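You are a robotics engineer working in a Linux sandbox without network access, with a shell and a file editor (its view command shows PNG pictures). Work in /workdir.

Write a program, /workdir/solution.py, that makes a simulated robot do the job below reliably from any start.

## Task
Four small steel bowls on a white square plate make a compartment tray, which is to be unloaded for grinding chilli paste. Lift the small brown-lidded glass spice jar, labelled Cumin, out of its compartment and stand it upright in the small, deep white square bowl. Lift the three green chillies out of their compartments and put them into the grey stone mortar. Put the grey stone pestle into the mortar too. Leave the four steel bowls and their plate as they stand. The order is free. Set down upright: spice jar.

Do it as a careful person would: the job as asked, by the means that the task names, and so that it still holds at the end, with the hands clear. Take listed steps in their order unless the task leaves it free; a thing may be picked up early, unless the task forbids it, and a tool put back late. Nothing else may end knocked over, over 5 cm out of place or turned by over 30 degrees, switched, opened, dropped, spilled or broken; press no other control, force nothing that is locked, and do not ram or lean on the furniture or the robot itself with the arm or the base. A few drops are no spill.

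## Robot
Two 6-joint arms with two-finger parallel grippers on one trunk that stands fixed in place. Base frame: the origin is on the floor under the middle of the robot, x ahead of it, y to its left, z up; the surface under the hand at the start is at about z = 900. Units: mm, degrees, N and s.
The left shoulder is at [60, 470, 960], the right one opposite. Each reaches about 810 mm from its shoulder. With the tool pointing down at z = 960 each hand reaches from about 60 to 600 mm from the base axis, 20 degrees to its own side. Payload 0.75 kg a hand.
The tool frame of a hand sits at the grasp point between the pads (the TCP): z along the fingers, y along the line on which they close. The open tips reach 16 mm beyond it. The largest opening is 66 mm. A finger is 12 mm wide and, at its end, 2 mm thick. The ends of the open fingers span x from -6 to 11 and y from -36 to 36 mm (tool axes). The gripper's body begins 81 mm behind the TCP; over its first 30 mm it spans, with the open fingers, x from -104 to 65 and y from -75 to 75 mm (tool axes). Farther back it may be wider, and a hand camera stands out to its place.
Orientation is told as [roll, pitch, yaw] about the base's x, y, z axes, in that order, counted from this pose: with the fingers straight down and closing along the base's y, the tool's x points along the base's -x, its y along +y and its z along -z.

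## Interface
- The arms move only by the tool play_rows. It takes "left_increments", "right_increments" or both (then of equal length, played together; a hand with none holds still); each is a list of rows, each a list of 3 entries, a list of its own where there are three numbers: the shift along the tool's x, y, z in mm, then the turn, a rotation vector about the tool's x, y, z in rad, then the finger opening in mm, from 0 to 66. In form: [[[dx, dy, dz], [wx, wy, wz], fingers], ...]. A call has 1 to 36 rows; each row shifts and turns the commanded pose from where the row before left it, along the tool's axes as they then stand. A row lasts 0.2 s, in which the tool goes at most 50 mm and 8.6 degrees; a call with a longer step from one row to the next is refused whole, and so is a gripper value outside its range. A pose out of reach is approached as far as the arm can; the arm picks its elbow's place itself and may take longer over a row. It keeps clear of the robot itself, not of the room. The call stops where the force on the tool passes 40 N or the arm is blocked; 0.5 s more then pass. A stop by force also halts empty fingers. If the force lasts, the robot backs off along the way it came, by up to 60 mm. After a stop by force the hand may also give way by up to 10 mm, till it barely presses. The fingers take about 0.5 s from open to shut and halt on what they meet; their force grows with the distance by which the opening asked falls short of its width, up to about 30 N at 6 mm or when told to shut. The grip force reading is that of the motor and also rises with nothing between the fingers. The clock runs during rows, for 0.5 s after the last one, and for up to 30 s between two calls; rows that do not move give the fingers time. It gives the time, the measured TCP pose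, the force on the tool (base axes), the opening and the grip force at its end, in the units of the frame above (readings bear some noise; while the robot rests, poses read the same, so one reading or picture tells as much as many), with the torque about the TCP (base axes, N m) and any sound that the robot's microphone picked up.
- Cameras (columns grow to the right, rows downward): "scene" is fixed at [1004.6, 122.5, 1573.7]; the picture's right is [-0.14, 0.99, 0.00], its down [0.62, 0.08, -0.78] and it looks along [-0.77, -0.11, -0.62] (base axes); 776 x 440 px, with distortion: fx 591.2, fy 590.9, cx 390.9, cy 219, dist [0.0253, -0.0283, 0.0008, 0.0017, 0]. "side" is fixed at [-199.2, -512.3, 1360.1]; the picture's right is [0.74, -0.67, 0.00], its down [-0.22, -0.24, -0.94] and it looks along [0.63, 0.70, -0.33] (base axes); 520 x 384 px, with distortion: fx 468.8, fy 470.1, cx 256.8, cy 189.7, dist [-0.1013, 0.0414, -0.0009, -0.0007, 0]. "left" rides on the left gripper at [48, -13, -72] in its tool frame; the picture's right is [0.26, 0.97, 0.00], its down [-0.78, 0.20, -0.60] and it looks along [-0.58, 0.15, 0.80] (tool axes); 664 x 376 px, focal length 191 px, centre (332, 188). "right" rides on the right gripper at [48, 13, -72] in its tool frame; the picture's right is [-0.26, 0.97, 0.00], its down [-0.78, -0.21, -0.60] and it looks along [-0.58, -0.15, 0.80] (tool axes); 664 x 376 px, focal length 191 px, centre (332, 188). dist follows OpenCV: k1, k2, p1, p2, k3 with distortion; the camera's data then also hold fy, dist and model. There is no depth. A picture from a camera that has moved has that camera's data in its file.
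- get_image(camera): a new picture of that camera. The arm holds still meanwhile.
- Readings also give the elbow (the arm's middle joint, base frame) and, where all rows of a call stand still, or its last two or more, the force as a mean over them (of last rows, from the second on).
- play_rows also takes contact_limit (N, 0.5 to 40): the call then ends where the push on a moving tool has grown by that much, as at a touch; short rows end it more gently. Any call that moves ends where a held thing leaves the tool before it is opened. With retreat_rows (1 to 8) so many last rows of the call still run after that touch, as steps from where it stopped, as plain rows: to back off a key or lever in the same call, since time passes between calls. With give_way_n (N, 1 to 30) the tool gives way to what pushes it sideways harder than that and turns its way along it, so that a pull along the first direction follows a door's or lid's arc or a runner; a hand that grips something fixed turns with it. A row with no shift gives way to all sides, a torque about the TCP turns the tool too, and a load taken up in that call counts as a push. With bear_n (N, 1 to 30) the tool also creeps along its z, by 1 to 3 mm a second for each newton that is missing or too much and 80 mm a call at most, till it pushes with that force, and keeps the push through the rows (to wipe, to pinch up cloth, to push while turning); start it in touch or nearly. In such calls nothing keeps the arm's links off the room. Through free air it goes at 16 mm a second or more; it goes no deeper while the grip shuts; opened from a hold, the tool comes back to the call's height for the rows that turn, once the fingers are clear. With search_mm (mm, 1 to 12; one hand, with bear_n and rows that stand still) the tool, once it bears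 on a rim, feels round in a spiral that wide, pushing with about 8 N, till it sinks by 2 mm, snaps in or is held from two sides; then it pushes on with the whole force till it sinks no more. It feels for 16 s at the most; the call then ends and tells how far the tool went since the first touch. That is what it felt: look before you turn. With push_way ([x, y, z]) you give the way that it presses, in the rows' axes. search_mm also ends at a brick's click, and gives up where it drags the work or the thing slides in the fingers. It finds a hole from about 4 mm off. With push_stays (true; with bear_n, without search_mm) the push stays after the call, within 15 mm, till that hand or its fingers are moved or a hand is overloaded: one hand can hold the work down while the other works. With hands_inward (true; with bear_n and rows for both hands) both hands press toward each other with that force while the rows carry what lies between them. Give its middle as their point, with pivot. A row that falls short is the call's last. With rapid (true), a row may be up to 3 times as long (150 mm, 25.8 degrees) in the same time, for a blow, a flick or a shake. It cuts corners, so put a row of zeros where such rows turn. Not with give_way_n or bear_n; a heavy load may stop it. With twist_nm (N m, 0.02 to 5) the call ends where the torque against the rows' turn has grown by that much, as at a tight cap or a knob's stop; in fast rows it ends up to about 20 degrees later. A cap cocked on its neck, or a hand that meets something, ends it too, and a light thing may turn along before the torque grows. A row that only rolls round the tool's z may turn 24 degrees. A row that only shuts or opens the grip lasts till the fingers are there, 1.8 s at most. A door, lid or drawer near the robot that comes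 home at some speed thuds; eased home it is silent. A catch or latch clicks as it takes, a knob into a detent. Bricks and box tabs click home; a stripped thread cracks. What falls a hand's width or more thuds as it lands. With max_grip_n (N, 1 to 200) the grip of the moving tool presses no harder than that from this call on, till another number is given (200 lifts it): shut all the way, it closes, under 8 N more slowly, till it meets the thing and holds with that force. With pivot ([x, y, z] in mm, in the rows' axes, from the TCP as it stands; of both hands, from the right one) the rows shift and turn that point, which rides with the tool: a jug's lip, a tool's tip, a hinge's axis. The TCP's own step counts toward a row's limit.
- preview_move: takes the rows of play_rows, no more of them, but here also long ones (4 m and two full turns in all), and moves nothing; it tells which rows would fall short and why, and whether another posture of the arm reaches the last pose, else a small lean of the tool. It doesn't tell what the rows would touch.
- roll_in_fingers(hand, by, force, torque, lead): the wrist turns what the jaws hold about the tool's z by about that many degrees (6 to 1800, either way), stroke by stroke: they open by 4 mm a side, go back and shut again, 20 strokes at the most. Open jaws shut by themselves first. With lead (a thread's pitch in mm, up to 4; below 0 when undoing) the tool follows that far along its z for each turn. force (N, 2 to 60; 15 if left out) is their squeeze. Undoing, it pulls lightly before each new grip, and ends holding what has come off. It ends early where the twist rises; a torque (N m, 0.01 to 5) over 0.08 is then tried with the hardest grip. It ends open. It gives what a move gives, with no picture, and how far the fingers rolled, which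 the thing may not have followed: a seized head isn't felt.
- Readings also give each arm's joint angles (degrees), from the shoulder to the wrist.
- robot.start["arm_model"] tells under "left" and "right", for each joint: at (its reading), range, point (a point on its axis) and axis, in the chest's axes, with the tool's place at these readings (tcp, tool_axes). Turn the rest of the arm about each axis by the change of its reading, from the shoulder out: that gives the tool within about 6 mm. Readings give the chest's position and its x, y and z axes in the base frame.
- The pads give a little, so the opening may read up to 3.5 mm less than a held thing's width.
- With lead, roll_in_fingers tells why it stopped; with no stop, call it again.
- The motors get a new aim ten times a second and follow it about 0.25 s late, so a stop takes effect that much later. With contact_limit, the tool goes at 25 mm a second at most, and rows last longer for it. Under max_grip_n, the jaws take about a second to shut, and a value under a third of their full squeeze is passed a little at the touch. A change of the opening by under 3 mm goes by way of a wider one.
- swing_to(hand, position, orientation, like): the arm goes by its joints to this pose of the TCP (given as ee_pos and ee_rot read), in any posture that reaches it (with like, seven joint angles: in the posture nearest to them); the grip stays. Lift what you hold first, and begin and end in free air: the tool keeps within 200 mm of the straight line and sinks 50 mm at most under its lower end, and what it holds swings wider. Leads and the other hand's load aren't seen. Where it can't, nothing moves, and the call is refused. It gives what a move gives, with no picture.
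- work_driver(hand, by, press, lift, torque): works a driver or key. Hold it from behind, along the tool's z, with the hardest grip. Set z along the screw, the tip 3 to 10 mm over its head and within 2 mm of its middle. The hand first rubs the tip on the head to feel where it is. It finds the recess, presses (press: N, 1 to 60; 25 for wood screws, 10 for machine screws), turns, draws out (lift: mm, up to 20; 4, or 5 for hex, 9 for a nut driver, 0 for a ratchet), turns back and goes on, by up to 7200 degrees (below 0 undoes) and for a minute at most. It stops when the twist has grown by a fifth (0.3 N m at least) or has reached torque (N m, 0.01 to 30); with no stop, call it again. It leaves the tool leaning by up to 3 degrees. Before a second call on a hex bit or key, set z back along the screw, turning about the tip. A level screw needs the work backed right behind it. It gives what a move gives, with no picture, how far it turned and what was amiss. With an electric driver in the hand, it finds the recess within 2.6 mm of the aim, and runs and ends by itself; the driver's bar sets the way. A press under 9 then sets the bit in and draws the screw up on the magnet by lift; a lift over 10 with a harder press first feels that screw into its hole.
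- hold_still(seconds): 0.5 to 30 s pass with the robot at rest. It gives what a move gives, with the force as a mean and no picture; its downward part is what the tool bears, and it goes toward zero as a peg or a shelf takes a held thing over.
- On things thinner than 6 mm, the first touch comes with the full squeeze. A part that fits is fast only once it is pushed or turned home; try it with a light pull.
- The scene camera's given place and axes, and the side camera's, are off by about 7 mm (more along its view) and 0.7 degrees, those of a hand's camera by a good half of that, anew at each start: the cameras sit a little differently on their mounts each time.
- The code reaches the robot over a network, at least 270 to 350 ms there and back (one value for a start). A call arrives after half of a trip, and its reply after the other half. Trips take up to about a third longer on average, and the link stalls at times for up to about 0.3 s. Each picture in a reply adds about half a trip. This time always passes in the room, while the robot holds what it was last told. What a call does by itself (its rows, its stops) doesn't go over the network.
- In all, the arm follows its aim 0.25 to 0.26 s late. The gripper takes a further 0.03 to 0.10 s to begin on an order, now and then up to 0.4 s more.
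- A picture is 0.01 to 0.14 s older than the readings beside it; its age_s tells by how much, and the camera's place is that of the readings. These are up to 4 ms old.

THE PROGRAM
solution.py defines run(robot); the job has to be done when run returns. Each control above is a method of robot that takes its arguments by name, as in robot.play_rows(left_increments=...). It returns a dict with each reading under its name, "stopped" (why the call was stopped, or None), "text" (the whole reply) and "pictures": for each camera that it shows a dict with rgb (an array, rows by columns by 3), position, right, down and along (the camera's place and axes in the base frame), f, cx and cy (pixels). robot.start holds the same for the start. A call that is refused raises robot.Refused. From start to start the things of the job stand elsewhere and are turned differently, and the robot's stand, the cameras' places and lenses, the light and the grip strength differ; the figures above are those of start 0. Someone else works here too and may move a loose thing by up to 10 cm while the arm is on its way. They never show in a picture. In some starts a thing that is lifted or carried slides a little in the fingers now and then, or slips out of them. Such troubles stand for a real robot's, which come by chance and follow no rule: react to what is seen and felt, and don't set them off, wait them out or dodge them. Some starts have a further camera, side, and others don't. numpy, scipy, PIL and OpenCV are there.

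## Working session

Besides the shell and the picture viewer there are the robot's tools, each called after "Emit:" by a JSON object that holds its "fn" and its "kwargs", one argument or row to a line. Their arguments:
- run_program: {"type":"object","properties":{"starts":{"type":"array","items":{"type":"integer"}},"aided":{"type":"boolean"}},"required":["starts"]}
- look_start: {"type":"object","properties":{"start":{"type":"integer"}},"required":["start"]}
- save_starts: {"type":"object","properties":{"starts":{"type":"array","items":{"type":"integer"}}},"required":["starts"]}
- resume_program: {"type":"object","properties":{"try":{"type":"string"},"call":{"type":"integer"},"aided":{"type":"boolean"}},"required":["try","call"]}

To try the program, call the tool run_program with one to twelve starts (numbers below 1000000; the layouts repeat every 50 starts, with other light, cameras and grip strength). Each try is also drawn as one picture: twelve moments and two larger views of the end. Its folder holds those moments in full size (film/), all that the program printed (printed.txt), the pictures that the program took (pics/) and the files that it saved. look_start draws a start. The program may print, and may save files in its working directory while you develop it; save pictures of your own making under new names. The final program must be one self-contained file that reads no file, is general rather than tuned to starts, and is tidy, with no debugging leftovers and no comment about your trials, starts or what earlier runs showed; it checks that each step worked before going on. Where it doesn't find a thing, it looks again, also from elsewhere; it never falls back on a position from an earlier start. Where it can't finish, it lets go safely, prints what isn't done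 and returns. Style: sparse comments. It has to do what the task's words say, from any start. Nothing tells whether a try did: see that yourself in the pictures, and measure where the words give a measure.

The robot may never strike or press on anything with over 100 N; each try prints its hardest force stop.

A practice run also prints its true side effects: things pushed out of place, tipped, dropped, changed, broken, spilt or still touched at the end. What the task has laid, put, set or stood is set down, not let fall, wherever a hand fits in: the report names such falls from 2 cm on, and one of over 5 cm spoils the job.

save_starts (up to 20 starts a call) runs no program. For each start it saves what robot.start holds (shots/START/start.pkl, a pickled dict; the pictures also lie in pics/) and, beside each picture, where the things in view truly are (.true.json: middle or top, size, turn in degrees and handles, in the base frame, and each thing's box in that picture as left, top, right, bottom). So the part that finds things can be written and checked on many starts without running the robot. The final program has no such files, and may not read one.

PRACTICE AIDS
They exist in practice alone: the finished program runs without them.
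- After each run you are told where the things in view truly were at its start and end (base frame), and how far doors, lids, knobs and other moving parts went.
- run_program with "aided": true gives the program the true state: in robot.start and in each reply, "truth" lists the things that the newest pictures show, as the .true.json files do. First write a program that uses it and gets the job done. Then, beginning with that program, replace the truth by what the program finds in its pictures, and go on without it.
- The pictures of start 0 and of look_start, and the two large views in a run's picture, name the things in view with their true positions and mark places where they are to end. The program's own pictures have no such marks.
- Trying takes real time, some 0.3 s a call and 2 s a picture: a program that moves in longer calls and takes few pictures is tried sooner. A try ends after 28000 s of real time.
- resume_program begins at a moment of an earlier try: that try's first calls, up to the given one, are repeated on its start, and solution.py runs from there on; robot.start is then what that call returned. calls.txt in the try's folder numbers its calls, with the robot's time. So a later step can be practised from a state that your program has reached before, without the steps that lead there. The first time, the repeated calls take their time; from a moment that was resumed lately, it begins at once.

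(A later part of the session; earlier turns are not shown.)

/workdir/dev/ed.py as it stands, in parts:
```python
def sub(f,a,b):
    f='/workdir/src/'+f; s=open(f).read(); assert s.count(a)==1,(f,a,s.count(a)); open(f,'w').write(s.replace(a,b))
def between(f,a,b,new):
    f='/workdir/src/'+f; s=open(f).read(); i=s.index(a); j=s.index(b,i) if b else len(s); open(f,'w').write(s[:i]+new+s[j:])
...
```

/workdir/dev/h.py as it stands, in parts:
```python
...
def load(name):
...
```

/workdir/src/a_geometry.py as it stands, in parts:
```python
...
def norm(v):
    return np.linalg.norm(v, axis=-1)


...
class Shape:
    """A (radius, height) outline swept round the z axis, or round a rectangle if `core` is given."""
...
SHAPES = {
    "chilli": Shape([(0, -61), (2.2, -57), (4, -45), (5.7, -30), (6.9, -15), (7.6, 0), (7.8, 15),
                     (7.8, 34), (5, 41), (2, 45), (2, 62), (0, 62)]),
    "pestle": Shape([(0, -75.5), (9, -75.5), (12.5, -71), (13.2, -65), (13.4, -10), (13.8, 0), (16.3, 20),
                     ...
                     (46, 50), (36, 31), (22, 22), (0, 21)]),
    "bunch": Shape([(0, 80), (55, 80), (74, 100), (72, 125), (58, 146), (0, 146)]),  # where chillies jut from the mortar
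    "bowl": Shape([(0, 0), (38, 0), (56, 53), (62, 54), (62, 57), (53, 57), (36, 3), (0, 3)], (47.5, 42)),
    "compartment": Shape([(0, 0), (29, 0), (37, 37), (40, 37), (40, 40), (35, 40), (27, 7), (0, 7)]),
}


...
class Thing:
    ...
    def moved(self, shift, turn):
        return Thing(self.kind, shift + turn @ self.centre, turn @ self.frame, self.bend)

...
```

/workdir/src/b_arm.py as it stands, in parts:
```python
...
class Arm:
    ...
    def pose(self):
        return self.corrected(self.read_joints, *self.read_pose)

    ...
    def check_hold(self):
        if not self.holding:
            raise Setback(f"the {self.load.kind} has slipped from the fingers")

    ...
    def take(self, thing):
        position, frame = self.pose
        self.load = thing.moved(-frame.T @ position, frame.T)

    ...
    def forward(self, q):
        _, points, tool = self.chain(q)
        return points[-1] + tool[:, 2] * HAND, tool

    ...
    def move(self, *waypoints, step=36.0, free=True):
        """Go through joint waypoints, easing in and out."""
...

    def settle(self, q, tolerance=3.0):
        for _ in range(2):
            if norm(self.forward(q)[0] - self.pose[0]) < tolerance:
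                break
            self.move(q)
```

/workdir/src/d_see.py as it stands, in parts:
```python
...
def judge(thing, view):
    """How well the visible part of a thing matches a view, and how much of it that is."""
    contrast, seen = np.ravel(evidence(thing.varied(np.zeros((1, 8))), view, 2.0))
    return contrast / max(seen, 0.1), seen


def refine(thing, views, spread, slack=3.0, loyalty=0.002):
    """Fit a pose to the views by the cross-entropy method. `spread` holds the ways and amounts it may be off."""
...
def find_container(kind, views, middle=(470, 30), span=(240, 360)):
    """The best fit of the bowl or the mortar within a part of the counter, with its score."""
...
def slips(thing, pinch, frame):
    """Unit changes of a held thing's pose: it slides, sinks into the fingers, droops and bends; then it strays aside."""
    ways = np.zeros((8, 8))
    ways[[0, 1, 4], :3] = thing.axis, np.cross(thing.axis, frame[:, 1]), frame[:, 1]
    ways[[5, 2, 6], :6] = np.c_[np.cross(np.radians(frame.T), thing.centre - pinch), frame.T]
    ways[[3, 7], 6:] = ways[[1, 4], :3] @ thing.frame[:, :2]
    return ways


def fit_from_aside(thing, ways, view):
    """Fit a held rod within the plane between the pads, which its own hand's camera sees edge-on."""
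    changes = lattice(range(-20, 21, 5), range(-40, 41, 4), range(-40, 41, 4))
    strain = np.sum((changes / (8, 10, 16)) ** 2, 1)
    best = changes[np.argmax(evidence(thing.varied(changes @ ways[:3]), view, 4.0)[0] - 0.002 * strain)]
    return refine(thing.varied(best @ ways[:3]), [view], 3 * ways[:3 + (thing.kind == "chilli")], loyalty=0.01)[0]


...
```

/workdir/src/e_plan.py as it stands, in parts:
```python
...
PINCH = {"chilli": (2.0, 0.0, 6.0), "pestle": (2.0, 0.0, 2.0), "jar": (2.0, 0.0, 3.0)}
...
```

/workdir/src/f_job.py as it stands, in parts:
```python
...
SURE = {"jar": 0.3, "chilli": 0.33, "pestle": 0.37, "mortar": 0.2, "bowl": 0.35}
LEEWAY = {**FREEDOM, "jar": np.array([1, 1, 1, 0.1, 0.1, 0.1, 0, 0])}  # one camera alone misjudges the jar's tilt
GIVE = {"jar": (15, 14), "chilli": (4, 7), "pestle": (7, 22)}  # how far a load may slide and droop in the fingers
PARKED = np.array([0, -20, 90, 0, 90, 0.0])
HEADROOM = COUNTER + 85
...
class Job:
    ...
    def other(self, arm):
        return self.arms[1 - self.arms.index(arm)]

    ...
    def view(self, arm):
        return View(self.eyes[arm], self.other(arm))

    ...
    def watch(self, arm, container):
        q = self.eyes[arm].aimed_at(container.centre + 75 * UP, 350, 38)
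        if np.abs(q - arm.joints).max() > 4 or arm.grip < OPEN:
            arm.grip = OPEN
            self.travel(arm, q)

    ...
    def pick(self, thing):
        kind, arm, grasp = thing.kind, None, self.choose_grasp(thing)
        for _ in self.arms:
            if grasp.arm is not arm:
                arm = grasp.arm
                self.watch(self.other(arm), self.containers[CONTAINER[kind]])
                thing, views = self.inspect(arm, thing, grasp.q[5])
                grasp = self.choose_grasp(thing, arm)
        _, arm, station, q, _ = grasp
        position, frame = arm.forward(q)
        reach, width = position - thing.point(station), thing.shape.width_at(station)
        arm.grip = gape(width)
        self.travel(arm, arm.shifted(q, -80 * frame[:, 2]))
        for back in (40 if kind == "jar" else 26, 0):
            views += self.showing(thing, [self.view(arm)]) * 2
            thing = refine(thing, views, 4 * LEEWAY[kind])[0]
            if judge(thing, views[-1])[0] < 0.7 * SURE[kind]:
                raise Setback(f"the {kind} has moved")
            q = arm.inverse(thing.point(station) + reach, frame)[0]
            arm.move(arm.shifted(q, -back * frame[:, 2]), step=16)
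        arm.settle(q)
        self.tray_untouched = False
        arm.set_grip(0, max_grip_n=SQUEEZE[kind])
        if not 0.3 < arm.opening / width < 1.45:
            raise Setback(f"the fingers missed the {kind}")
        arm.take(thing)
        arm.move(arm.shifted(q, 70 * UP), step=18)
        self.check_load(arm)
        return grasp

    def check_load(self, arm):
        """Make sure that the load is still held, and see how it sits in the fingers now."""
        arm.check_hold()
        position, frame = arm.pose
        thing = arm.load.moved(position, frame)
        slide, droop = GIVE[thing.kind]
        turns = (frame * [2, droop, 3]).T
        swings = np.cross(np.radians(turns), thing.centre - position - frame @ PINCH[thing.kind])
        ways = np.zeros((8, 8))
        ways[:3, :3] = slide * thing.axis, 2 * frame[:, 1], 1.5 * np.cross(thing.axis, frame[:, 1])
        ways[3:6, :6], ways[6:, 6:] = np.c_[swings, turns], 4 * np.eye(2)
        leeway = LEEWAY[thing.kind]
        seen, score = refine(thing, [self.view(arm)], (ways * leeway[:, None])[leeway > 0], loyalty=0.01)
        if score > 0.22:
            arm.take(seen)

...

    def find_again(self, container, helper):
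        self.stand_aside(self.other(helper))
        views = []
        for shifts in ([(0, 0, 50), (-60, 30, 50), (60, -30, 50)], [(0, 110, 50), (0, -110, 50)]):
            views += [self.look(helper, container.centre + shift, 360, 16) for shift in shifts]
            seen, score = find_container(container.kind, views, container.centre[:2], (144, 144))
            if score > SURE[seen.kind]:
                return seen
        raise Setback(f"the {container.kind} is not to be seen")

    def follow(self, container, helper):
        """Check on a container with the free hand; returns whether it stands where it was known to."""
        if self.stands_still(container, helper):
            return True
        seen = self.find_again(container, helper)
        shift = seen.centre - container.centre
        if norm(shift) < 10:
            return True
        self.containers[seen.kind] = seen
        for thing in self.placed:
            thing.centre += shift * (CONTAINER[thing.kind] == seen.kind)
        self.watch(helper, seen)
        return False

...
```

```bash
cd /workdir && cat dev/spy.py dev/ed.py dev/S dev/L dev/stub.py dev/drop.json; cat dev/k4.py; cat dev/p1.py
```

```text
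# development-only logging wrapped round the real code
import pickle,time,traceback,sys
np.set_printoptions(suppress=True,linewidth=200,precision=1)
_K={'spice jar':'jar','square bowl':'bowl','chilli':'chilli','mortar':'mortar','pestle':'pestle'}
_S=dict(truth=[],clock=0,views=[],moves=[],events=[],calls=0)
_LOG=open('log.txt','w')
def _P(*a): print('%4d'%_S['clock'],*a,file=_LOG,flush=True)
def _t(t):
    c=t.centre; s='%s(%d,%d,%d)'%(t.kind,*c.round())
    if t.kind in COUNT: s+=' az%d el%d'%(np.degrees(np.arctan2(t.axis[1],t.axis[0])),np.degrees(np.arcsin(np.clip(t.axis[2],-1,1))))
    T=[u for u in _S['truth'] if _K.get(u['name'])==t.kind]
    if T:
        u=min(T,key=lambda u:norm(u['centre']-c)); e=c-u['centre']
        if t.kind not in COUNT: e[2]=0
        s+=' err[%d,%d,%d]'%tuple(e.round())
        if t.kind in COUNT: s+=' y%d t%d z%d-%d'%(u['yaw'],u['tilt'],*u['foot_top_z'])
    return s
def _wrap(owner,name,after=None,before=None):
    f=owner[name] if isinstance(owner,dict) else getattr(owner,name)
    def g(*a,**k):
        caller=sys._getframe(1).f_code.co_name
        if before: before(*a)
        t0=time.process_time(); r=f(*a,**k); _S['dt']=time.process_time()-t0; _S['caller']=caller
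        if after: after(r,*a)
        return r
    owner.__setitem__(name,g) if isinstance(owner,dict) else setattr(owner,name,g)
def _state(t): return (t.kind,t.centre,t.frame,t.bend)
def _ev(name,thing,views,**k): _S['events'].append(dict(name=name,thing=thing and _state(thing),views=[v.id for v in views],clock=_S['clock'],**k))
def _view(r,v,*a): [o.__dict__.pop('cues',0) for o in _S['views'][:-8]]; v.id=len(_S['views']); v.truth=_S['last']; v.clock=_S['clock']; _S['views'].append(v)
_wrap(View,'__init__',_view)
G=globals()
_wrap(G,'find',lambda r,k,v,*a:_P('  find',k,'v%d/%d'%(v[-1].id,len(v)),*['| %.2f %s'%(s,_t(t) if s>.6*SURE[k] and (i<COUNT.get(k,1) or s>SURE[k]) else '') for i,(t,s) in enumerate(r[:COUNT.get(k,1)+1])]))
_wrap(G,'find_container',lambda r,k,v,*a:_P('  find',k,'v%d/%d'%(v[-1].id,len(v)),'%.2f'%r[1],_t(r[0])))
_wrap(G,'find_inside',lambda r,k,m,v,*a:(_ev('inside',m,v,kind=k),_P('  inside',k,*['| %.2f %s'%(s,_t(t) if s>.18 else '') for t,s in r[:4]])))
def _refine(r,t,views,*a):
    if _S['caller'] not in('fit_either_way','align','find_inside','find','find_container'):
        _ev(_S['caller'],t,views,out=_state(r[0])); _P('   ',_S['caller'],'v%d'%views[-1].id,'%.2f'%r[1],_t(r[0]),*['%.2f/%.1f'%judge(r[0],v) for v in list(dict.fromkeys(views))[-3:]])
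_wrap(G,'refine',_refine)
_wrap(G,'fit_either_way',lambda r,t,views,*a:_S['caller']!='find' and (_ev('inspect',t,views,out=_state(r[0])),_P('    inspect v%d %.2f'%(views[-1].id,r[1]),_t(r[0]),*['%.2f/%.1f'%judge(r[0],v) for v in views])))
_wrap(Job,'choose_grasp',lambda r,*_:_P('    plan',r.arm.name,'%.0f'%r.cost,r.station,r.q.round(),'RELAY' if r.stopovers else '','%.1fs'%_S['dt']))
_wrap(G,'plan_place',lambda q,a,*_:_P('    place',None) if q is None else _P('    place',q.round(),a.forward(q)[0],_t(a.load.moved(*a.forward(q))).split(' err')[0]))
_wrap(G,'align',lambda r,arms,*_:[_P(a.name,a.offset,a.drift) for a in arms])
_wrap(Job,'read_views',lambda r,j:(_ev('stock',None,j.views),_P('STOCK doubt',len(r),'loose',[t.kind for t in j.loose],'placed',[t.kind for t in j.placed])))
_wrap(Job,'pick',before=lambda j,t,*a:_P('PICK',_t(t),'call',_S['calls'],'rss',__import__('resource').getrusage(0).ru_maxrss//1000))
_wrap(Job,'release',before=lambda j,a,*_:_P('  release at',a.pose[0]))
_wrap(Arm,'set_grip',lambda r,a,*_:_P('    grip',a.grip,'->',a.opening,a.pose[0]))
def _move(r,a,*w):
    _S['moves'].append(dict(h=a.name,w=w,q=a.joints,cmd=a.command,read=a.read_pose,rq=a.read_joints,play=a.play,trim=a.trim,caller=_S['caller']))
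    if _S['caller'] not in('travel','stand_aside') or norm(a.pose[0]-a.forward(w[-1])[0])>10: _P('      move',_S['caller'],'miss',a.pose[0]-a.forward(w[-1])[0],'g',a.opening,'F%d'%norm(a.force))
_wrap(Arm,'move',_move)
_wrap(Setback,'__init__',lambda r,s,*a:_P('SETBACK',*a))
import json as _json
_DROP=_json.load(open('/workdir/dev/drop.json')); _rows=Arm.play_rows; _take=Arm.take
def _take2(a,t):
    if a.load is None:
        rg=_S.setdefault('rg',np.random.default_rng(int(a.robot.start['pictures']['scene']['f']*100)+_DROP['seed']))
        _S['fuse']=int(rg.integers(*_DROP['rows'])) if rg.random()<_DROP[t.kind] and _S.get('drops',0)<_DROP['most'] else None
    _take(a,t)
def _rows2(a,rows,**o):
    k=_S.get('fuse')
    if a.load is None or k is None: return _rows(a,rows,**o)
    if k>len(rows): _S['fuse']-=len(rows); return _rows(a,rows,**o)
    _S['fuse']=None; _S['drops']=_S.get('drops',0)+1; z=[0,0,0]; w=min(a.opening+12,66)
    _rows(a,rows[:k]+[r[:2]+[w] for r in rows[k:k+2]]+[[z,z,w]]*3+[[z,z,0]]*2); a.command=None
    raise Setback('TEST DROP %s at %s call %d'%(a.load.kind,a.pose[0].round(),_S['calls']))
Arm.take,Arm.play_rows=_take2,_rows2
_wrap(Arm,'swing',lambda r,a,*_:_S['clock']>60 and _P('SWING',a.joints))
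class _Robot:
    def __init__(s,r): s.r=r; s.start=r.start; s.Refused=r.Refused
    def get_image(s,**k):
        _S['calls']+=1; r=s.r.get_image(**k); T=_S['last']=r.get('truth',[])
        for t in T:
            U=[u for u in _S['truth'] if u['name']==t['name']]
            if U and t['name'] in('square bowl','mortar','pestle','spice jar'):
                d=np.subtract(t['centre'],U[0]['centre'])
                if norm(d)>3 and abs(d[2])<3 and t['foot_top_z'][0]<912: _P('MOVED',t['name'],d,'yaw',U[0]['yaw'],t['yaw'],'v%d'%len(_S['views']))
        _S['truth']=T+[u for u in _S['truth'] if u['name'] not in [t['name'] for t in T] or (u['name']=='chilli' and all(t['name']!='chilli' or norm(np.subtract(t['centre'],u['centre']))>60 for t in T) and u['foot_top_z'][1]<965)]
        return {'pictures':r['pictures']}
    def __getattr__(s,n):
        def f(**k):
            _S['calls']+=1; r=dict(getattr(s.r,n)(**k)); _S['clock']=r.get('clock',0); r.pop('truth',0)
            x=[k for k in r if 'sound' in k or 'heard' in k]
            if r['stopped'] or x: _P('REPLY',r['stopped'],[(k,r[k]) for k in x],r['left_grip_width'],r['right_grip_width'],r['left_ee_pos'],r['right_ee_pos'])
            return r
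        return f
_run=run
def run(robot):
    try:
        _run(_Robot(robot)); T=robot.get_image(camera='scene').get('truth',[]); C={t['name']:t for t in _S['truth']+T}
        for t in T:
            if _K.get(t['name']) in COUNT: _P('FINAL',t['name'],np.subtract(t['centre'],C['square bowl' if 'jar' in t['name'] else 'mortar']['centre'][:2]+[0]).round(),'t',t['tilt'],t['foot_top_z'])
    except Exception: _P(traceback.format_exc()); raise
    finally:
        V=_S['views']; E={v.eye.arm.name:v.eye for v in V}
        pickle.dump(dict(start={k:v for k,v in robot.start.items()},events=_S['events'],moves=_S['moves'],
            eyes={h:dict(shift=e.shift,skew=e.skew,cast=e.cast,white=e.white,offset=e.arm.offset,drift=e.arm.drift) for h,e in E.items()},
            views=[dict({k:x for k,x in v.__dict__.items() if k not in('eye','cues')},h=v.eye.arm.name) for v in V]),open('log.pkl','wb'))
        _P('END cpu %.0f'%time.process_time(),'rss',__import__('resource').getrusage(0).ru_maxrss//1000)
def sub(f,a,b):
    f='/workdir/src/'+f; s=open(f).read(); assert s.count(a)==1,(f,a,s.count(a)); open(f,'w').write(s.replace(a,b))
def between(f,a,b,new):
    f='/workdir/src/'+f; s=open(f).read(); i=s.index(a); j=s.index(b,i) if b else len(s); open(f,'w').write(s[:i]+new+s[j:])
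G,A,C,D,P,J='a_geometry.py b_arm.py c_eye.py d_see.py e_plan.py f_job.py'.split()
#!/bin/bash
# S NNN : short summary of all runs with that number
for d in $(ls -d /workdir/runs/$1_* | sort -V); do echo "== $(basename $d) $(grep -c PICK $d/log.txt) picks, down: $(grep "move lower" $d/log.txt | sed -E 's/.*miss \[ *[^ ]+ +[^ ]+ +([^] ]+) *\].*(F[0-9]+)/\1\2/' | tr '\n' ' ')"
grep "SETBACK\|MOVED\|REPLY\|RELAY\|SWING\|Trace" $d/log.txt | sed 's/  */ /g' | cut -c1-110 | head -${N:-8}
grep FINAL $d/log.txt | sed -E 's/.*FINAL (.)[a-z ]* /\1/; s/\.0?//g; s/  */ /g; s/\[ /[/g; s/ t [0-9]+ \[([0-9]+),.*/\1/' | tr '\n' ' '; echo; done
#!/bin/bash
# L run from to
awk -v a=$2 -v b=$3 '$1>=a && $1<=b' /workdir/runs/$1/log.txt | grep -v 'move \(release\|deliver\)\|release at'"${4:+\\|$4}" | sed 's/  */ /g' | cut -c1-${W:-170}
import glob
for n in sorted(glob.glob('/workdir/src/*.py'))+['/workdir/dev/spy.py']:
    exec(compile(open(n).read(),n,'exec'))
{"seed":0,"rows":[5,40],"most":2,"jar":0,"chilli":0,"pestle":0}
from h import *
ims=[]
for n in sys.argv[1:]:
    A,E,V,L=load(n); print(n[4:],end=' ')
    for e in L['events']:
        if e['name']!='check_load': continue
        v=V[e['views'][0]]; w=V[v.id+1]; t=th(e['out'])
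        if w.h==v.h: continue
        T=min((u for u in v.truth if KIND.get(u['name'])==t.kind),key=lambda u:norm(u['centre']-t.centre)); b=heading(v.eye.arm.bearing(t.centre))
        p,f=v.eye.arm.corrected(v.read_joints,*v.read_pose)
        u=fit_from_aside(t,slips(t,p+f@PINCH[t.kind],f),w)
        print('|',t.kind[0],'>'.join('%d,%d'%((f.centre-T['centre'])@b,f.surface()[:,2].min()-T['foot_top_z'][0]) for f in(t,u)),'%.2f/%.1f'%judge(u,w),'t%d'%np.degrees(np.arccos(u.axis[2])) if t.kind=='jar' else '',end='')
        ims.append(crop(w,t.centre-30*UP,120,200,W=[t],W2=[u]))
        w.__dict__.pop('cues')
    print()
sheet('g1.png',ims[:32],8)
from h import *
np.set_printoptions(precision=0)
def layout(s):
    d=pickle.load(open(f'/workdir/shots/{s}/start.pkl','rb'))
    T=json.load(open(glob.glob(f'/workdir/shots/{s}/pics/*scene*true.json')[0])); T=T if isinstance(T,list) else T['things']
    J=Job(types.SimpleNamespace(start=d)); W=things(T)
    J.containers={t.kind:t for t in W if t.kind not in COUNT}; J.loose=[t for t in W if t.kind in COUNT]
    J.compartments=[Thing('compartment',[*t.centre[:2],900]) for t in J.loose if t.kind!='pestle']
    return J
if __name__=='__main__':
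  for s in map(int,sys.argv[1:]):
    J=layout(s); out='%d'%s; t0=time.process_time()
    for t in [t for t in J.next_things() if t.kind!="pestle"]+[t for t in J.loose if t.kind=="pestle"]:
        J.loose.remove(t); obs=J.obstacles()
        c,st,q,a=min([(*plan_pick(a,t,J.goals(a,t.kind),obs),a) for a in J.arms],key=lambda p:p[0])
        if q is None: out+=' |%s NONE'%t.kind[0]; continue
        p,f=a.forward(q); a.load=t.moved(-f.T@p,f.T); a.opening=t.shape.width_at(st)-1; r=plan_place(a,J.goals(a,t.kind),obs)
        if r is None: out+=' |%s NOPLACE'%t.kind[0]; continue
        u=a.load.moved(*a.forward(r)); J.placed.append(u)
        w=u.axis*np.sign(u.axis[2]); m=J.containers['mortar'].centre
        out+=' |%s%s %d s%d t%d r%d %ssl%d az%d r%d z%d'%(t.kind[0],a.name[0].upper(),c,st,np.degrees(np.arccos(-a.forward(r)[1][2,2])),np.degrees(np.arcsin(a.forward(r)[1][2,1])),'T' if u.axis[2]>0 else '',np.degrees(np.arcsin(w[2])),np.degrees(np.arctan2(w[1],w[0])),norm((u.centre-m)[:2]),u.centre[2]-900) if t.kind!='jar' else ' %d'%norm((m-J.arms[0].shoulder)[:2])
    print(out,'%.0fs'%(time.process_time()-t0))
```

```bash
cd /workdir && cp -r src src_024 && cd dev && cat > /tmp/e1.py <<'EOF'
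from ed import *
sub(G,'''Shape([(0, -61), (2.2, -57), (4, -45), (5.7, -30), (6.9, -15), (7.6, 0), (7.8, 15),
                     (7.8, 34), (5, 41), (2, 45), (2, 62), (0, 62)]),''','''Shape([(0, -65), (2.2, -57), (4, -45), (5.7, -30), (6.9, -15), (7.6, 0), (7.8, 15),
                     (7.8, 34), (5, 41), (2, 45), (2, 58), (0, 58)]),''')
sub(G,'''(58, 146), (0, 146)]),  # where chillies jut from the mortar''','''(58, 146), (0, 146)]),  # chillies in the mortar''')
sub(G,'''(27, 7), (0, 7)]),
''','''(27, 7), (0, 7)]),
    "plate": Shape([(97, 0), (104, 0), (113.5, 14), (113.5, 17), (108, 17)], (100, 94)),
''')
sub(A,'''

    def settle(self, q, tolerance=3.0):
        for _ in range(2):
            if norm(self.forward(q)[0] - self.pose[0]) < tolerance:
                break
            self.move(q)
''','\n')
sub(D,'''"""Unit changes of a held thing's pose: it slides, sinks into the fingers, droops and bends; then it strays aside."""''',
'''"""Unit changes of a held thing: slide, sinking, droop and bend between the pads, then four ways sideways."""''')
sub(D,'''3 * ways[:3 + (thing.kind == "chilli")], loyalty=0.01)[0]''','''3 * ways[:4], loyalty=0.01)[0]''')
sub(D,'"""Fit a held rod within','"""Fit a held chilli within')
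sub(J,'''GIVE = {"jar": (15, 14), "chilli": (4, 7), "pestle": (7, 22)}  # how far a load may slide and droop in the fingers
''','''GIVE = {"jar": (15, 1.5, 1.4, 0, 2, 0.2, 0.3, 0), "chilli": (4, 1.5, 4, 2, 2, 2, 3, 2),  # likely sizes of the slips
        "pestle": (7, 1.5, 22, 0, 2, 2, 3, 0)}
''')
between(J,'    def check_load(self, arm):','    def find_again(','''    def check_load(self, arm, side_view=None):
        """Make sure that the load is still held, and see how it sits in the fingers now."""
        arm.check_hold()
        position, frame = arm.pose
        thing = arm.load.moved(position, frame)
        pinch, give = position + frame @ PINCH[thing.kind], np.array(GIVE[thing.kind])
        ways = (slips(thing, pinch, frame) * give[:, None])[give > 0]
        seen, score = refine(thing, [self.view(arm)], ways, loyalty=0.01)
        if score > 0.22:
            thing = seen
        if side_view and thing.kind == "chilli":
            seen = fit_from_aside(thing, slips(thing, pinch, frame), side_view)
            if min(judge(seen, side_view)) > 0.55:
                thing = seen
        arm.take(thing)

    # placing

''')
between(J,'    def follow(self, container, helper):','        seen = self.find_again(','''    def follow(self, container, view):
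        """Check on a container in the free hand's view; returns whether it stands where it was known to."""
        helper = view.eye.arm
        seen, score = find_container(container.kind, [view], container.centre[:2], (108, 108))
        if score > 0.5 * SURE[seen.kind] and norm(seen.centre - container.centre) < 14:
            return True
''')
sub(J,'''            self.check_load(arm)
            steady = self.follow(container, self.other(arm))
''','''            self.watch(self.other(arm), container)
            side_view = self.view(self.other(arm))
            self.check_load(arm, side_view)
            steady = self.follow(container, side_view)
''')
EOF
PYTHONPATH=. python /tmp/e1.py; cd ..; for r in 022_start114 022_start116 022_start51; do echo == $r; grep -A2 "find chilli" runs/$r/log.txt | grep "find chilli" | sed 's/  */ /g' | cut -c1-330; done
```

```text
== 022_start114
 82 find chilli v17/12 | 0.84 chilli(495,-128,950) az-85 el0 err[-2,-5,1] y-90 t1 z938-961 | 0.73 chilli(496,-220,954) az-88 el0 err[-1,-3,5] y-90 t1 z939-958 | 0.71 chilli(402,-222,956) az-88 el-3 err[-1,-5,7] y-90 t0 z939-959
 387 find chilli v61/12 | 0.54 chilli(527,45,979) az-128 el-33 err[0,-3,8] y-131 t52 z918-1024 | 0.43 chilli(539,17,970) az-146 el-41 err[0,-1,1] y-145 t44 z918-1019 | 0.25 chilli(505,-13,994) az40 el-33 err[-10,-48,17] y40 t51 z925-1029 | 0.25 
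 508 find chilli v80/12 | 0.39 chilli(530,57,978) az-137 el-41 err[3,1,5] y-136 t50 z920-1027 | 0.36 chilli(522,70,997) az160 el23 err[-5,14,24] y-136 t50 z920-1027 | 0.34 chilli(551,20,972) az-128 el-51 err[4,1,1] y-140 t77 z918-1023 | 0.31 
== 022_start116
 82 find chilli v17/12 | 0.81 chilli(545,-77,948) az-86 el0 err[-2,-4,-1] y-90 t1 z938-961 | 0.79 chilli(452,-168,953) az-88 el-1 err[-1,-1,4] y-90 t0 z939-959 | 0.74 chilli(547,-168,950) az-87 el-3 err[0,-1,1] y-90 t1 z939-958
 393 find chilli v59/12 | 0.45 chilli(584,111,977) az-167 el-54 err[1,5,0] y-168 t67 z916-1037 | 0.33 chilli(563,127,963) az-171 el7 err[1,5,4] y-139 t141 z913-1004 | 0.31 chilli(575,136,973) az162 el40 err[13,14,14] y-139 t141 z913-1004 | 0.24 
 525 find chilli v82/12 | 0.35 chilli(582,134,969) az-17 el-39 err[18,14,11] y-139 t139 z912-1004 | 0.32 chilli(520,101,975) az-32 el-47 err[1,7,-9] y51 t98 z922-1046 | 0.24 chilli(524,84,984) az-33 el-45 err[5,-10,0] y51 t98 z922-1046 | 0.19 
== 022_start51
 80 find chilli v17/12 | 0.82 chilli(496,-127,944) az-86 el-1 err[-1,-4,-5] y-90 t1 z938-961 | 0.72 chilli(401,-224,953) az-86 el-8 err[-2,-7,4] y-90 t0 z939-959 | 0.70 chilli(496,-222,950) az-89 el-1 err[-1,-5,1] y-90 t1 z939-958
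 381 find chilli v59/12 | 0.45 chilli(513,69,981) az-131 el-31 err[-3,-5,9] y-134 t50 z919-1025 | 0.40 chilli(539,54,980) az-124 el-52 err[8,-8,3] y-138 t73 z916-1037 | 0.31 chilli(503,83,1000) az-172 el5 err[-13,9,28] y-134 t50 z919-1025 | 0.30 
 507 find chilli v80/12 | 0.29 chilli(531,76,992) az-177 el-43 err[0,12,15] y-133 t83 z917-1036 | 0.23 chilli(548,71,993) az-64 el-42 err[17,7,16] y-133 t83 z917-1036 | 0.21 chilli(502,69,977) az70 el-43 err[-14,-12,5] y-168 t89 z918-1026 | 0.21 
```

```bash
cd /workdir && cat dev/h.py; grep -h "move pick\|move settle" runs/022_*/log.txt | sed -E 's/.*move (\w+) miss \[ *([^ ]+) +([^ ]+) +([^] ]+) *\] g ([0-9.]+) F([0-9]+)/\1 \2 \3 \4 \6/' | awk '{printf "%s %.0f/%d; ", substr($1,1,1), sqrt($2*$2+$3*$3+$4*$4), $5}'
```

```text
import sys,pickle,json,time,types,glob,os
for n in sorted(glob.glob('/workdir/src/*.py')): exec(compile(open(n).read(),n,'exec'))
np.set_printoptions(suppress=True,linewidth=200,precision=1)
KIND={'spice jar':'jar','square bowl':'bowl','chilli':'chilli','mortar':'mortar','pestle':'pestle'}
def things(T):
    out=[]
    for t in T:
        k=KIND.get(t['name'])
        if k in('chilli','pestle'): out.append(Thing(k,t['centre'],frame_along(heading(t['yaw']))))
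        elif k=='jar': out.append(Thing(k,np.add(t['centre'],[0,0,1.5])))
        elif k: out.append(Thing(k,t['centre'][:2]+[900],rot('z',t['yaw'])))
    return out
def survey_data(s):
    log,st=pickle.load(open(f'/workdir/runs/007_start{s}/log.pkl','rb'))
    rb=types.SimpleNamespace(start=st); A={h:Arm(rb,h) for h in('right','left')}; E={h:Eye(A[h]) for h in A}
    V=[];T={}
    for e in log:
        for t in e['truth']: T[t['name'],tuple(np.round(np.array(t['centre'])/30+.37))]=t
        h=e['cam']
        if h not in A: continue
        a=A[h]; a.read_joints=e['q'][h]; a.read_pose=a.forward(a.read_joints); a.opening=e['g'][h]
        rb.get_image=lambda camera:dict(pictures={h:e['pic']})
        o=A['left' if h=='right' else 'right']; o.read_joints=e['q'][o.name]; v=View(E[h],o); v.tag=e['tag']; V.append(v)
    return A,E,V,things(T.values())
def draw(v,W,col=(255,0,255),im=None,sc=1):
    if im is None: im=cv2.resize(v.picture['rgb'][:,:,::-1],None,fx=sc,fy=sc,interpolation=cv2.INTER_CUBIC)
    for t in W:
        for cue,pr in PROBES[t.kind].items():
            P=silhouette(t.varied(np.zeros((1,8))),pr,v.position)[0][0]
            for u in (v.project(P)+.5)*sc-.5:
                if abs(u).max()<3000: cv2.circle(im,tuple(u.round().astype(int).tolist()),1,col,-1)
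    return im
def sheet(f,ims,n=3):
    ims=list(ims)
    while len(ims)%n: ims.append(ims[0]*0)
    cv2.imwrite(f,np.vstack([np.hstack(ims[i:i+n]) for i in range(0,len(ims),n)]))

def err(t,W):
    u=min((w for w in W if w.kind==t.kind),key=lambda w:norm(w.centre-t.centre))
    a=np.degrees(np.arccos(np.clip(abs(t.frame[:,0]@u.frame[:,0]) if t.kind=='bowl' else t.axis@u.axis,-1,1)))
    return '%d,%d,%d/%d'%(*(t.centre-u.centre).round(),round(a))

def load(name):
    d=sorted(glob.glob(f'/workdir/runs/*{name}'))[-1] if '_' not in str(name) else f'/workdir/runs/{name}'
    L=pickle.load(open(d+'/log.pkl','rb'))
    rb=types.SimpleNamespace(start=L['start']); A={h:Arm(rb,h) for h in('right','left')}; E={h:Eye(A[h]) for h in A}
    for h,e in L['eyes'].items():
        A[h].offset=e.pop('offset'); A[h].displace(e.pop('drift')); E[h].__dict__.update(e)
    V=[]
    for x in L['views']:
        v=View.__new__(View); v.__dict__.update(x); v.eye=E[x['h']]; V.append(v)
    return A,E,V,L
def th(s): return Thing(*s)
def crop(v,c,r=90,size=300,cue=None,W=(),col=(255,0,255),W2=()):
    c=np.array(c,float); u=v.project(c); h=r*v.eye.focal/max((c-v.position)@v.axes[2],30); s=size/2/h
    M=np.array([[s,0,size/2-s*u[0]],[0,s,size/2-s*u[1]]])
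    im=v.picture['rgb'][:,:,::-1]
    if cue:
        q=v.cues[cue]; im=np.repeat((np.nan_to_num(q)*255).astype(np.uint8)[...,None],3,2); im[np.isnan(q)]=(90,0,0)
    im=cv2.warpAffine(np.ascontiguousarray(im),M,(size,size),flags=cv2.INTER_LINEAR)
    for WW,cc in((W,col),(W2,(0,255,255))):
      for t in WW:
        for cue,pr in PROBES[t.kind].items():
            for p in v.project(silhouette(t.varied(np.zeros((1,8))),pr,v.position)[0][0]):
                p=M@np.r_[p,1]
                if abs(p).max()<3000: cv2.circle(im,tuple(p.round().astype(int).tolist()),1,cc,-1)
    cv2.putText(im,str(v.id)+v.h[0],(3,14),0,.5,(0,255,255),1)
    return im
p 3/14; p 3/14; s 5/3; s 1/4; p 7/11; p 2/25; p 2/9; p 5/9; p 2/8; p 3/17; p 4/10; p 4/22; p 1/19; p 2/10; p 4/14; p 3/8; s 3/16; p 3/12; p 1/11; p 2/14; p 7/11; p 1/18; p 1/7; p 6/7; p 2/5; p 3/13; p 2/8; p 2/24; p 1/22; p 1/9; p 1/9; p 19/22; s 16/24; p 3/22; p 9/28; s 9/34; s 8/22; p 22/27; p 2/7; p 2/6; p 5/13; p 4/20; p 2/23; p 10/21; p 4/5; p 5/18; s 1/1; p 2/29; p 4/26; p 6/28; s 3/24; s 5/29; p 8/19; p 1/20; p 2/25; p 7/12; p 1/6; p 1/7; p 5/12; p 1/17; p 2/21; p 10/10; p 1/9; p 3/28; p 2/18; p 2/23; p 2/20; p 6/8; p 4/8; p 3/7; p 3/9; p 2/5; p 1/5; p 4/12; p 2/10; p 1/14; p 3/10; p 0/18; p 3/9; p 2/17; p 1/8; p 1/5; p 4/12; p 2/16; p 1/23; p 1/9; p 3/6; p 1/6; p 5/12; p 1/20; p 2/22; p 5/27; p 3/9; p 3/16; s 2/7; p 0/11; p 10/23; p 8/22; s 3/2; s 2/28; p 5/13; p 2/10; p 2/25; p 2/9; p 3/7; p 2/5; p 3/10; 
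```

```bash
cd /workdir && for r in runs/022_* runs/018_*; do grep "PICK\|move pick\|move settle\|grip 0" $r/log.txt | sed -E 's/^ *[0-9]+ +//; s/PICK (.).*/\n\1/; s/move (.)\w+ miss \[ *([^ ]+) +([^ ]+) +([^] ]+) *\] g.*/\1(\2,\3,\4)/; s/grip 0.0 -> ([0-9.]+).*/G\1/' | tr '\n' ' ' | sed -E 's/  /\n/g' | awk '/s\(/ {print}' ; done
```

```text
 j p(-1.4,-1.9,-1.4) p(0.9,0.9,2.7) s(1.8,2.9,4.) s(0.,0.3,-0.6) G41.2 p(-1.5,-0.6,-6.7)
p p(-0.5,0.3,3.5) p(0.1,-2.8,-1.7) s(-1.1,-0.1,-2.4) G26.1 p(1.5,1.,-2.7) 
c p(-0.9,-0.6,0.6) p(0.8,3.2,18.8) s(1.,5.1,14.7)
c p(2.6,-0.1,-0.5) p(-0.2,-2.,8.8) s(1.8,-0.5,8.4) s(1.9,-0.6,8.2) G7.4 p(-3.,2.1,-21.5)
c p(0.6,2.3,2.8) p(-2.1,1.1,-4.5) s(0.2,-0.6,0.5) G11.6 p(0.8,-1.1,-1.7)
c p(3.2,2.1,-1.5) p(2.2,1.2,5.7) s(1.,0.1,3.) s(-1.3,-0.6,-4.3) G15.3 p(0.6,-0.6,-8.3)
c p(-2.3,-0.3,1.2) p(-2.1,0.7,-2.2) s(0.1,1.2,-1.3) G9.6 p(0.3,0.1,0.3)
c p(-0.2,-0.9,10.4) p(0.7,1.8,-7.9) s(1.4,1.2,-2.8) s(1.9,0.2,-0.3) G14.1 p(-1.7,1.2,-4.1)
c p(-0.7,1.1,0.9) p(-1.2,0.2,-7.9) s(0.9,0.7,3.5) s(-0.7,-0.6,1.1) G11.0 p(0.7,-0.5,0.7)
c p(3.5,2.3,18.6) p(-3.9,-5.4,-4.3) s(-1.6,-0.6,-5.2) s(0.1,2.5,-4.3) G13.2 p(2.2,1.2,-7.2)
c p(1.1,-0.2,1.5) p(-1.4,1.6,-5.8) s(-0.8,-0.2,0.2) G11.1 p(1.9,-1.4,-0.5)
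c p(-1.4,-0.1,-1.1) p(-0.,-0.2,3.1) s(0.4,-0.3,3.) s(1.,-0.9,3.2) G14.6 p(-0.1,0.9,-6.9)
c p(1.1,3.2,-4.3) p(0.9,0.4,-3.7) s(-0.2,-0.9,-1.8) G7.4 p(-2.5,-3.2,8.4)
c p(1.,0.1,0.9) p(-1.,0.4,-8.3) s(0.8,-0.3,3.8) s(0.8,-0.1,2.) G11.6 p(-0.2,-0.3,-0.2)
c p(-0.1,-3.,32.7) p(-10.1,-14.,44.3) s(-4.9,-7.2,48.7) s(11.9,10.1,26.6) G0.0
```

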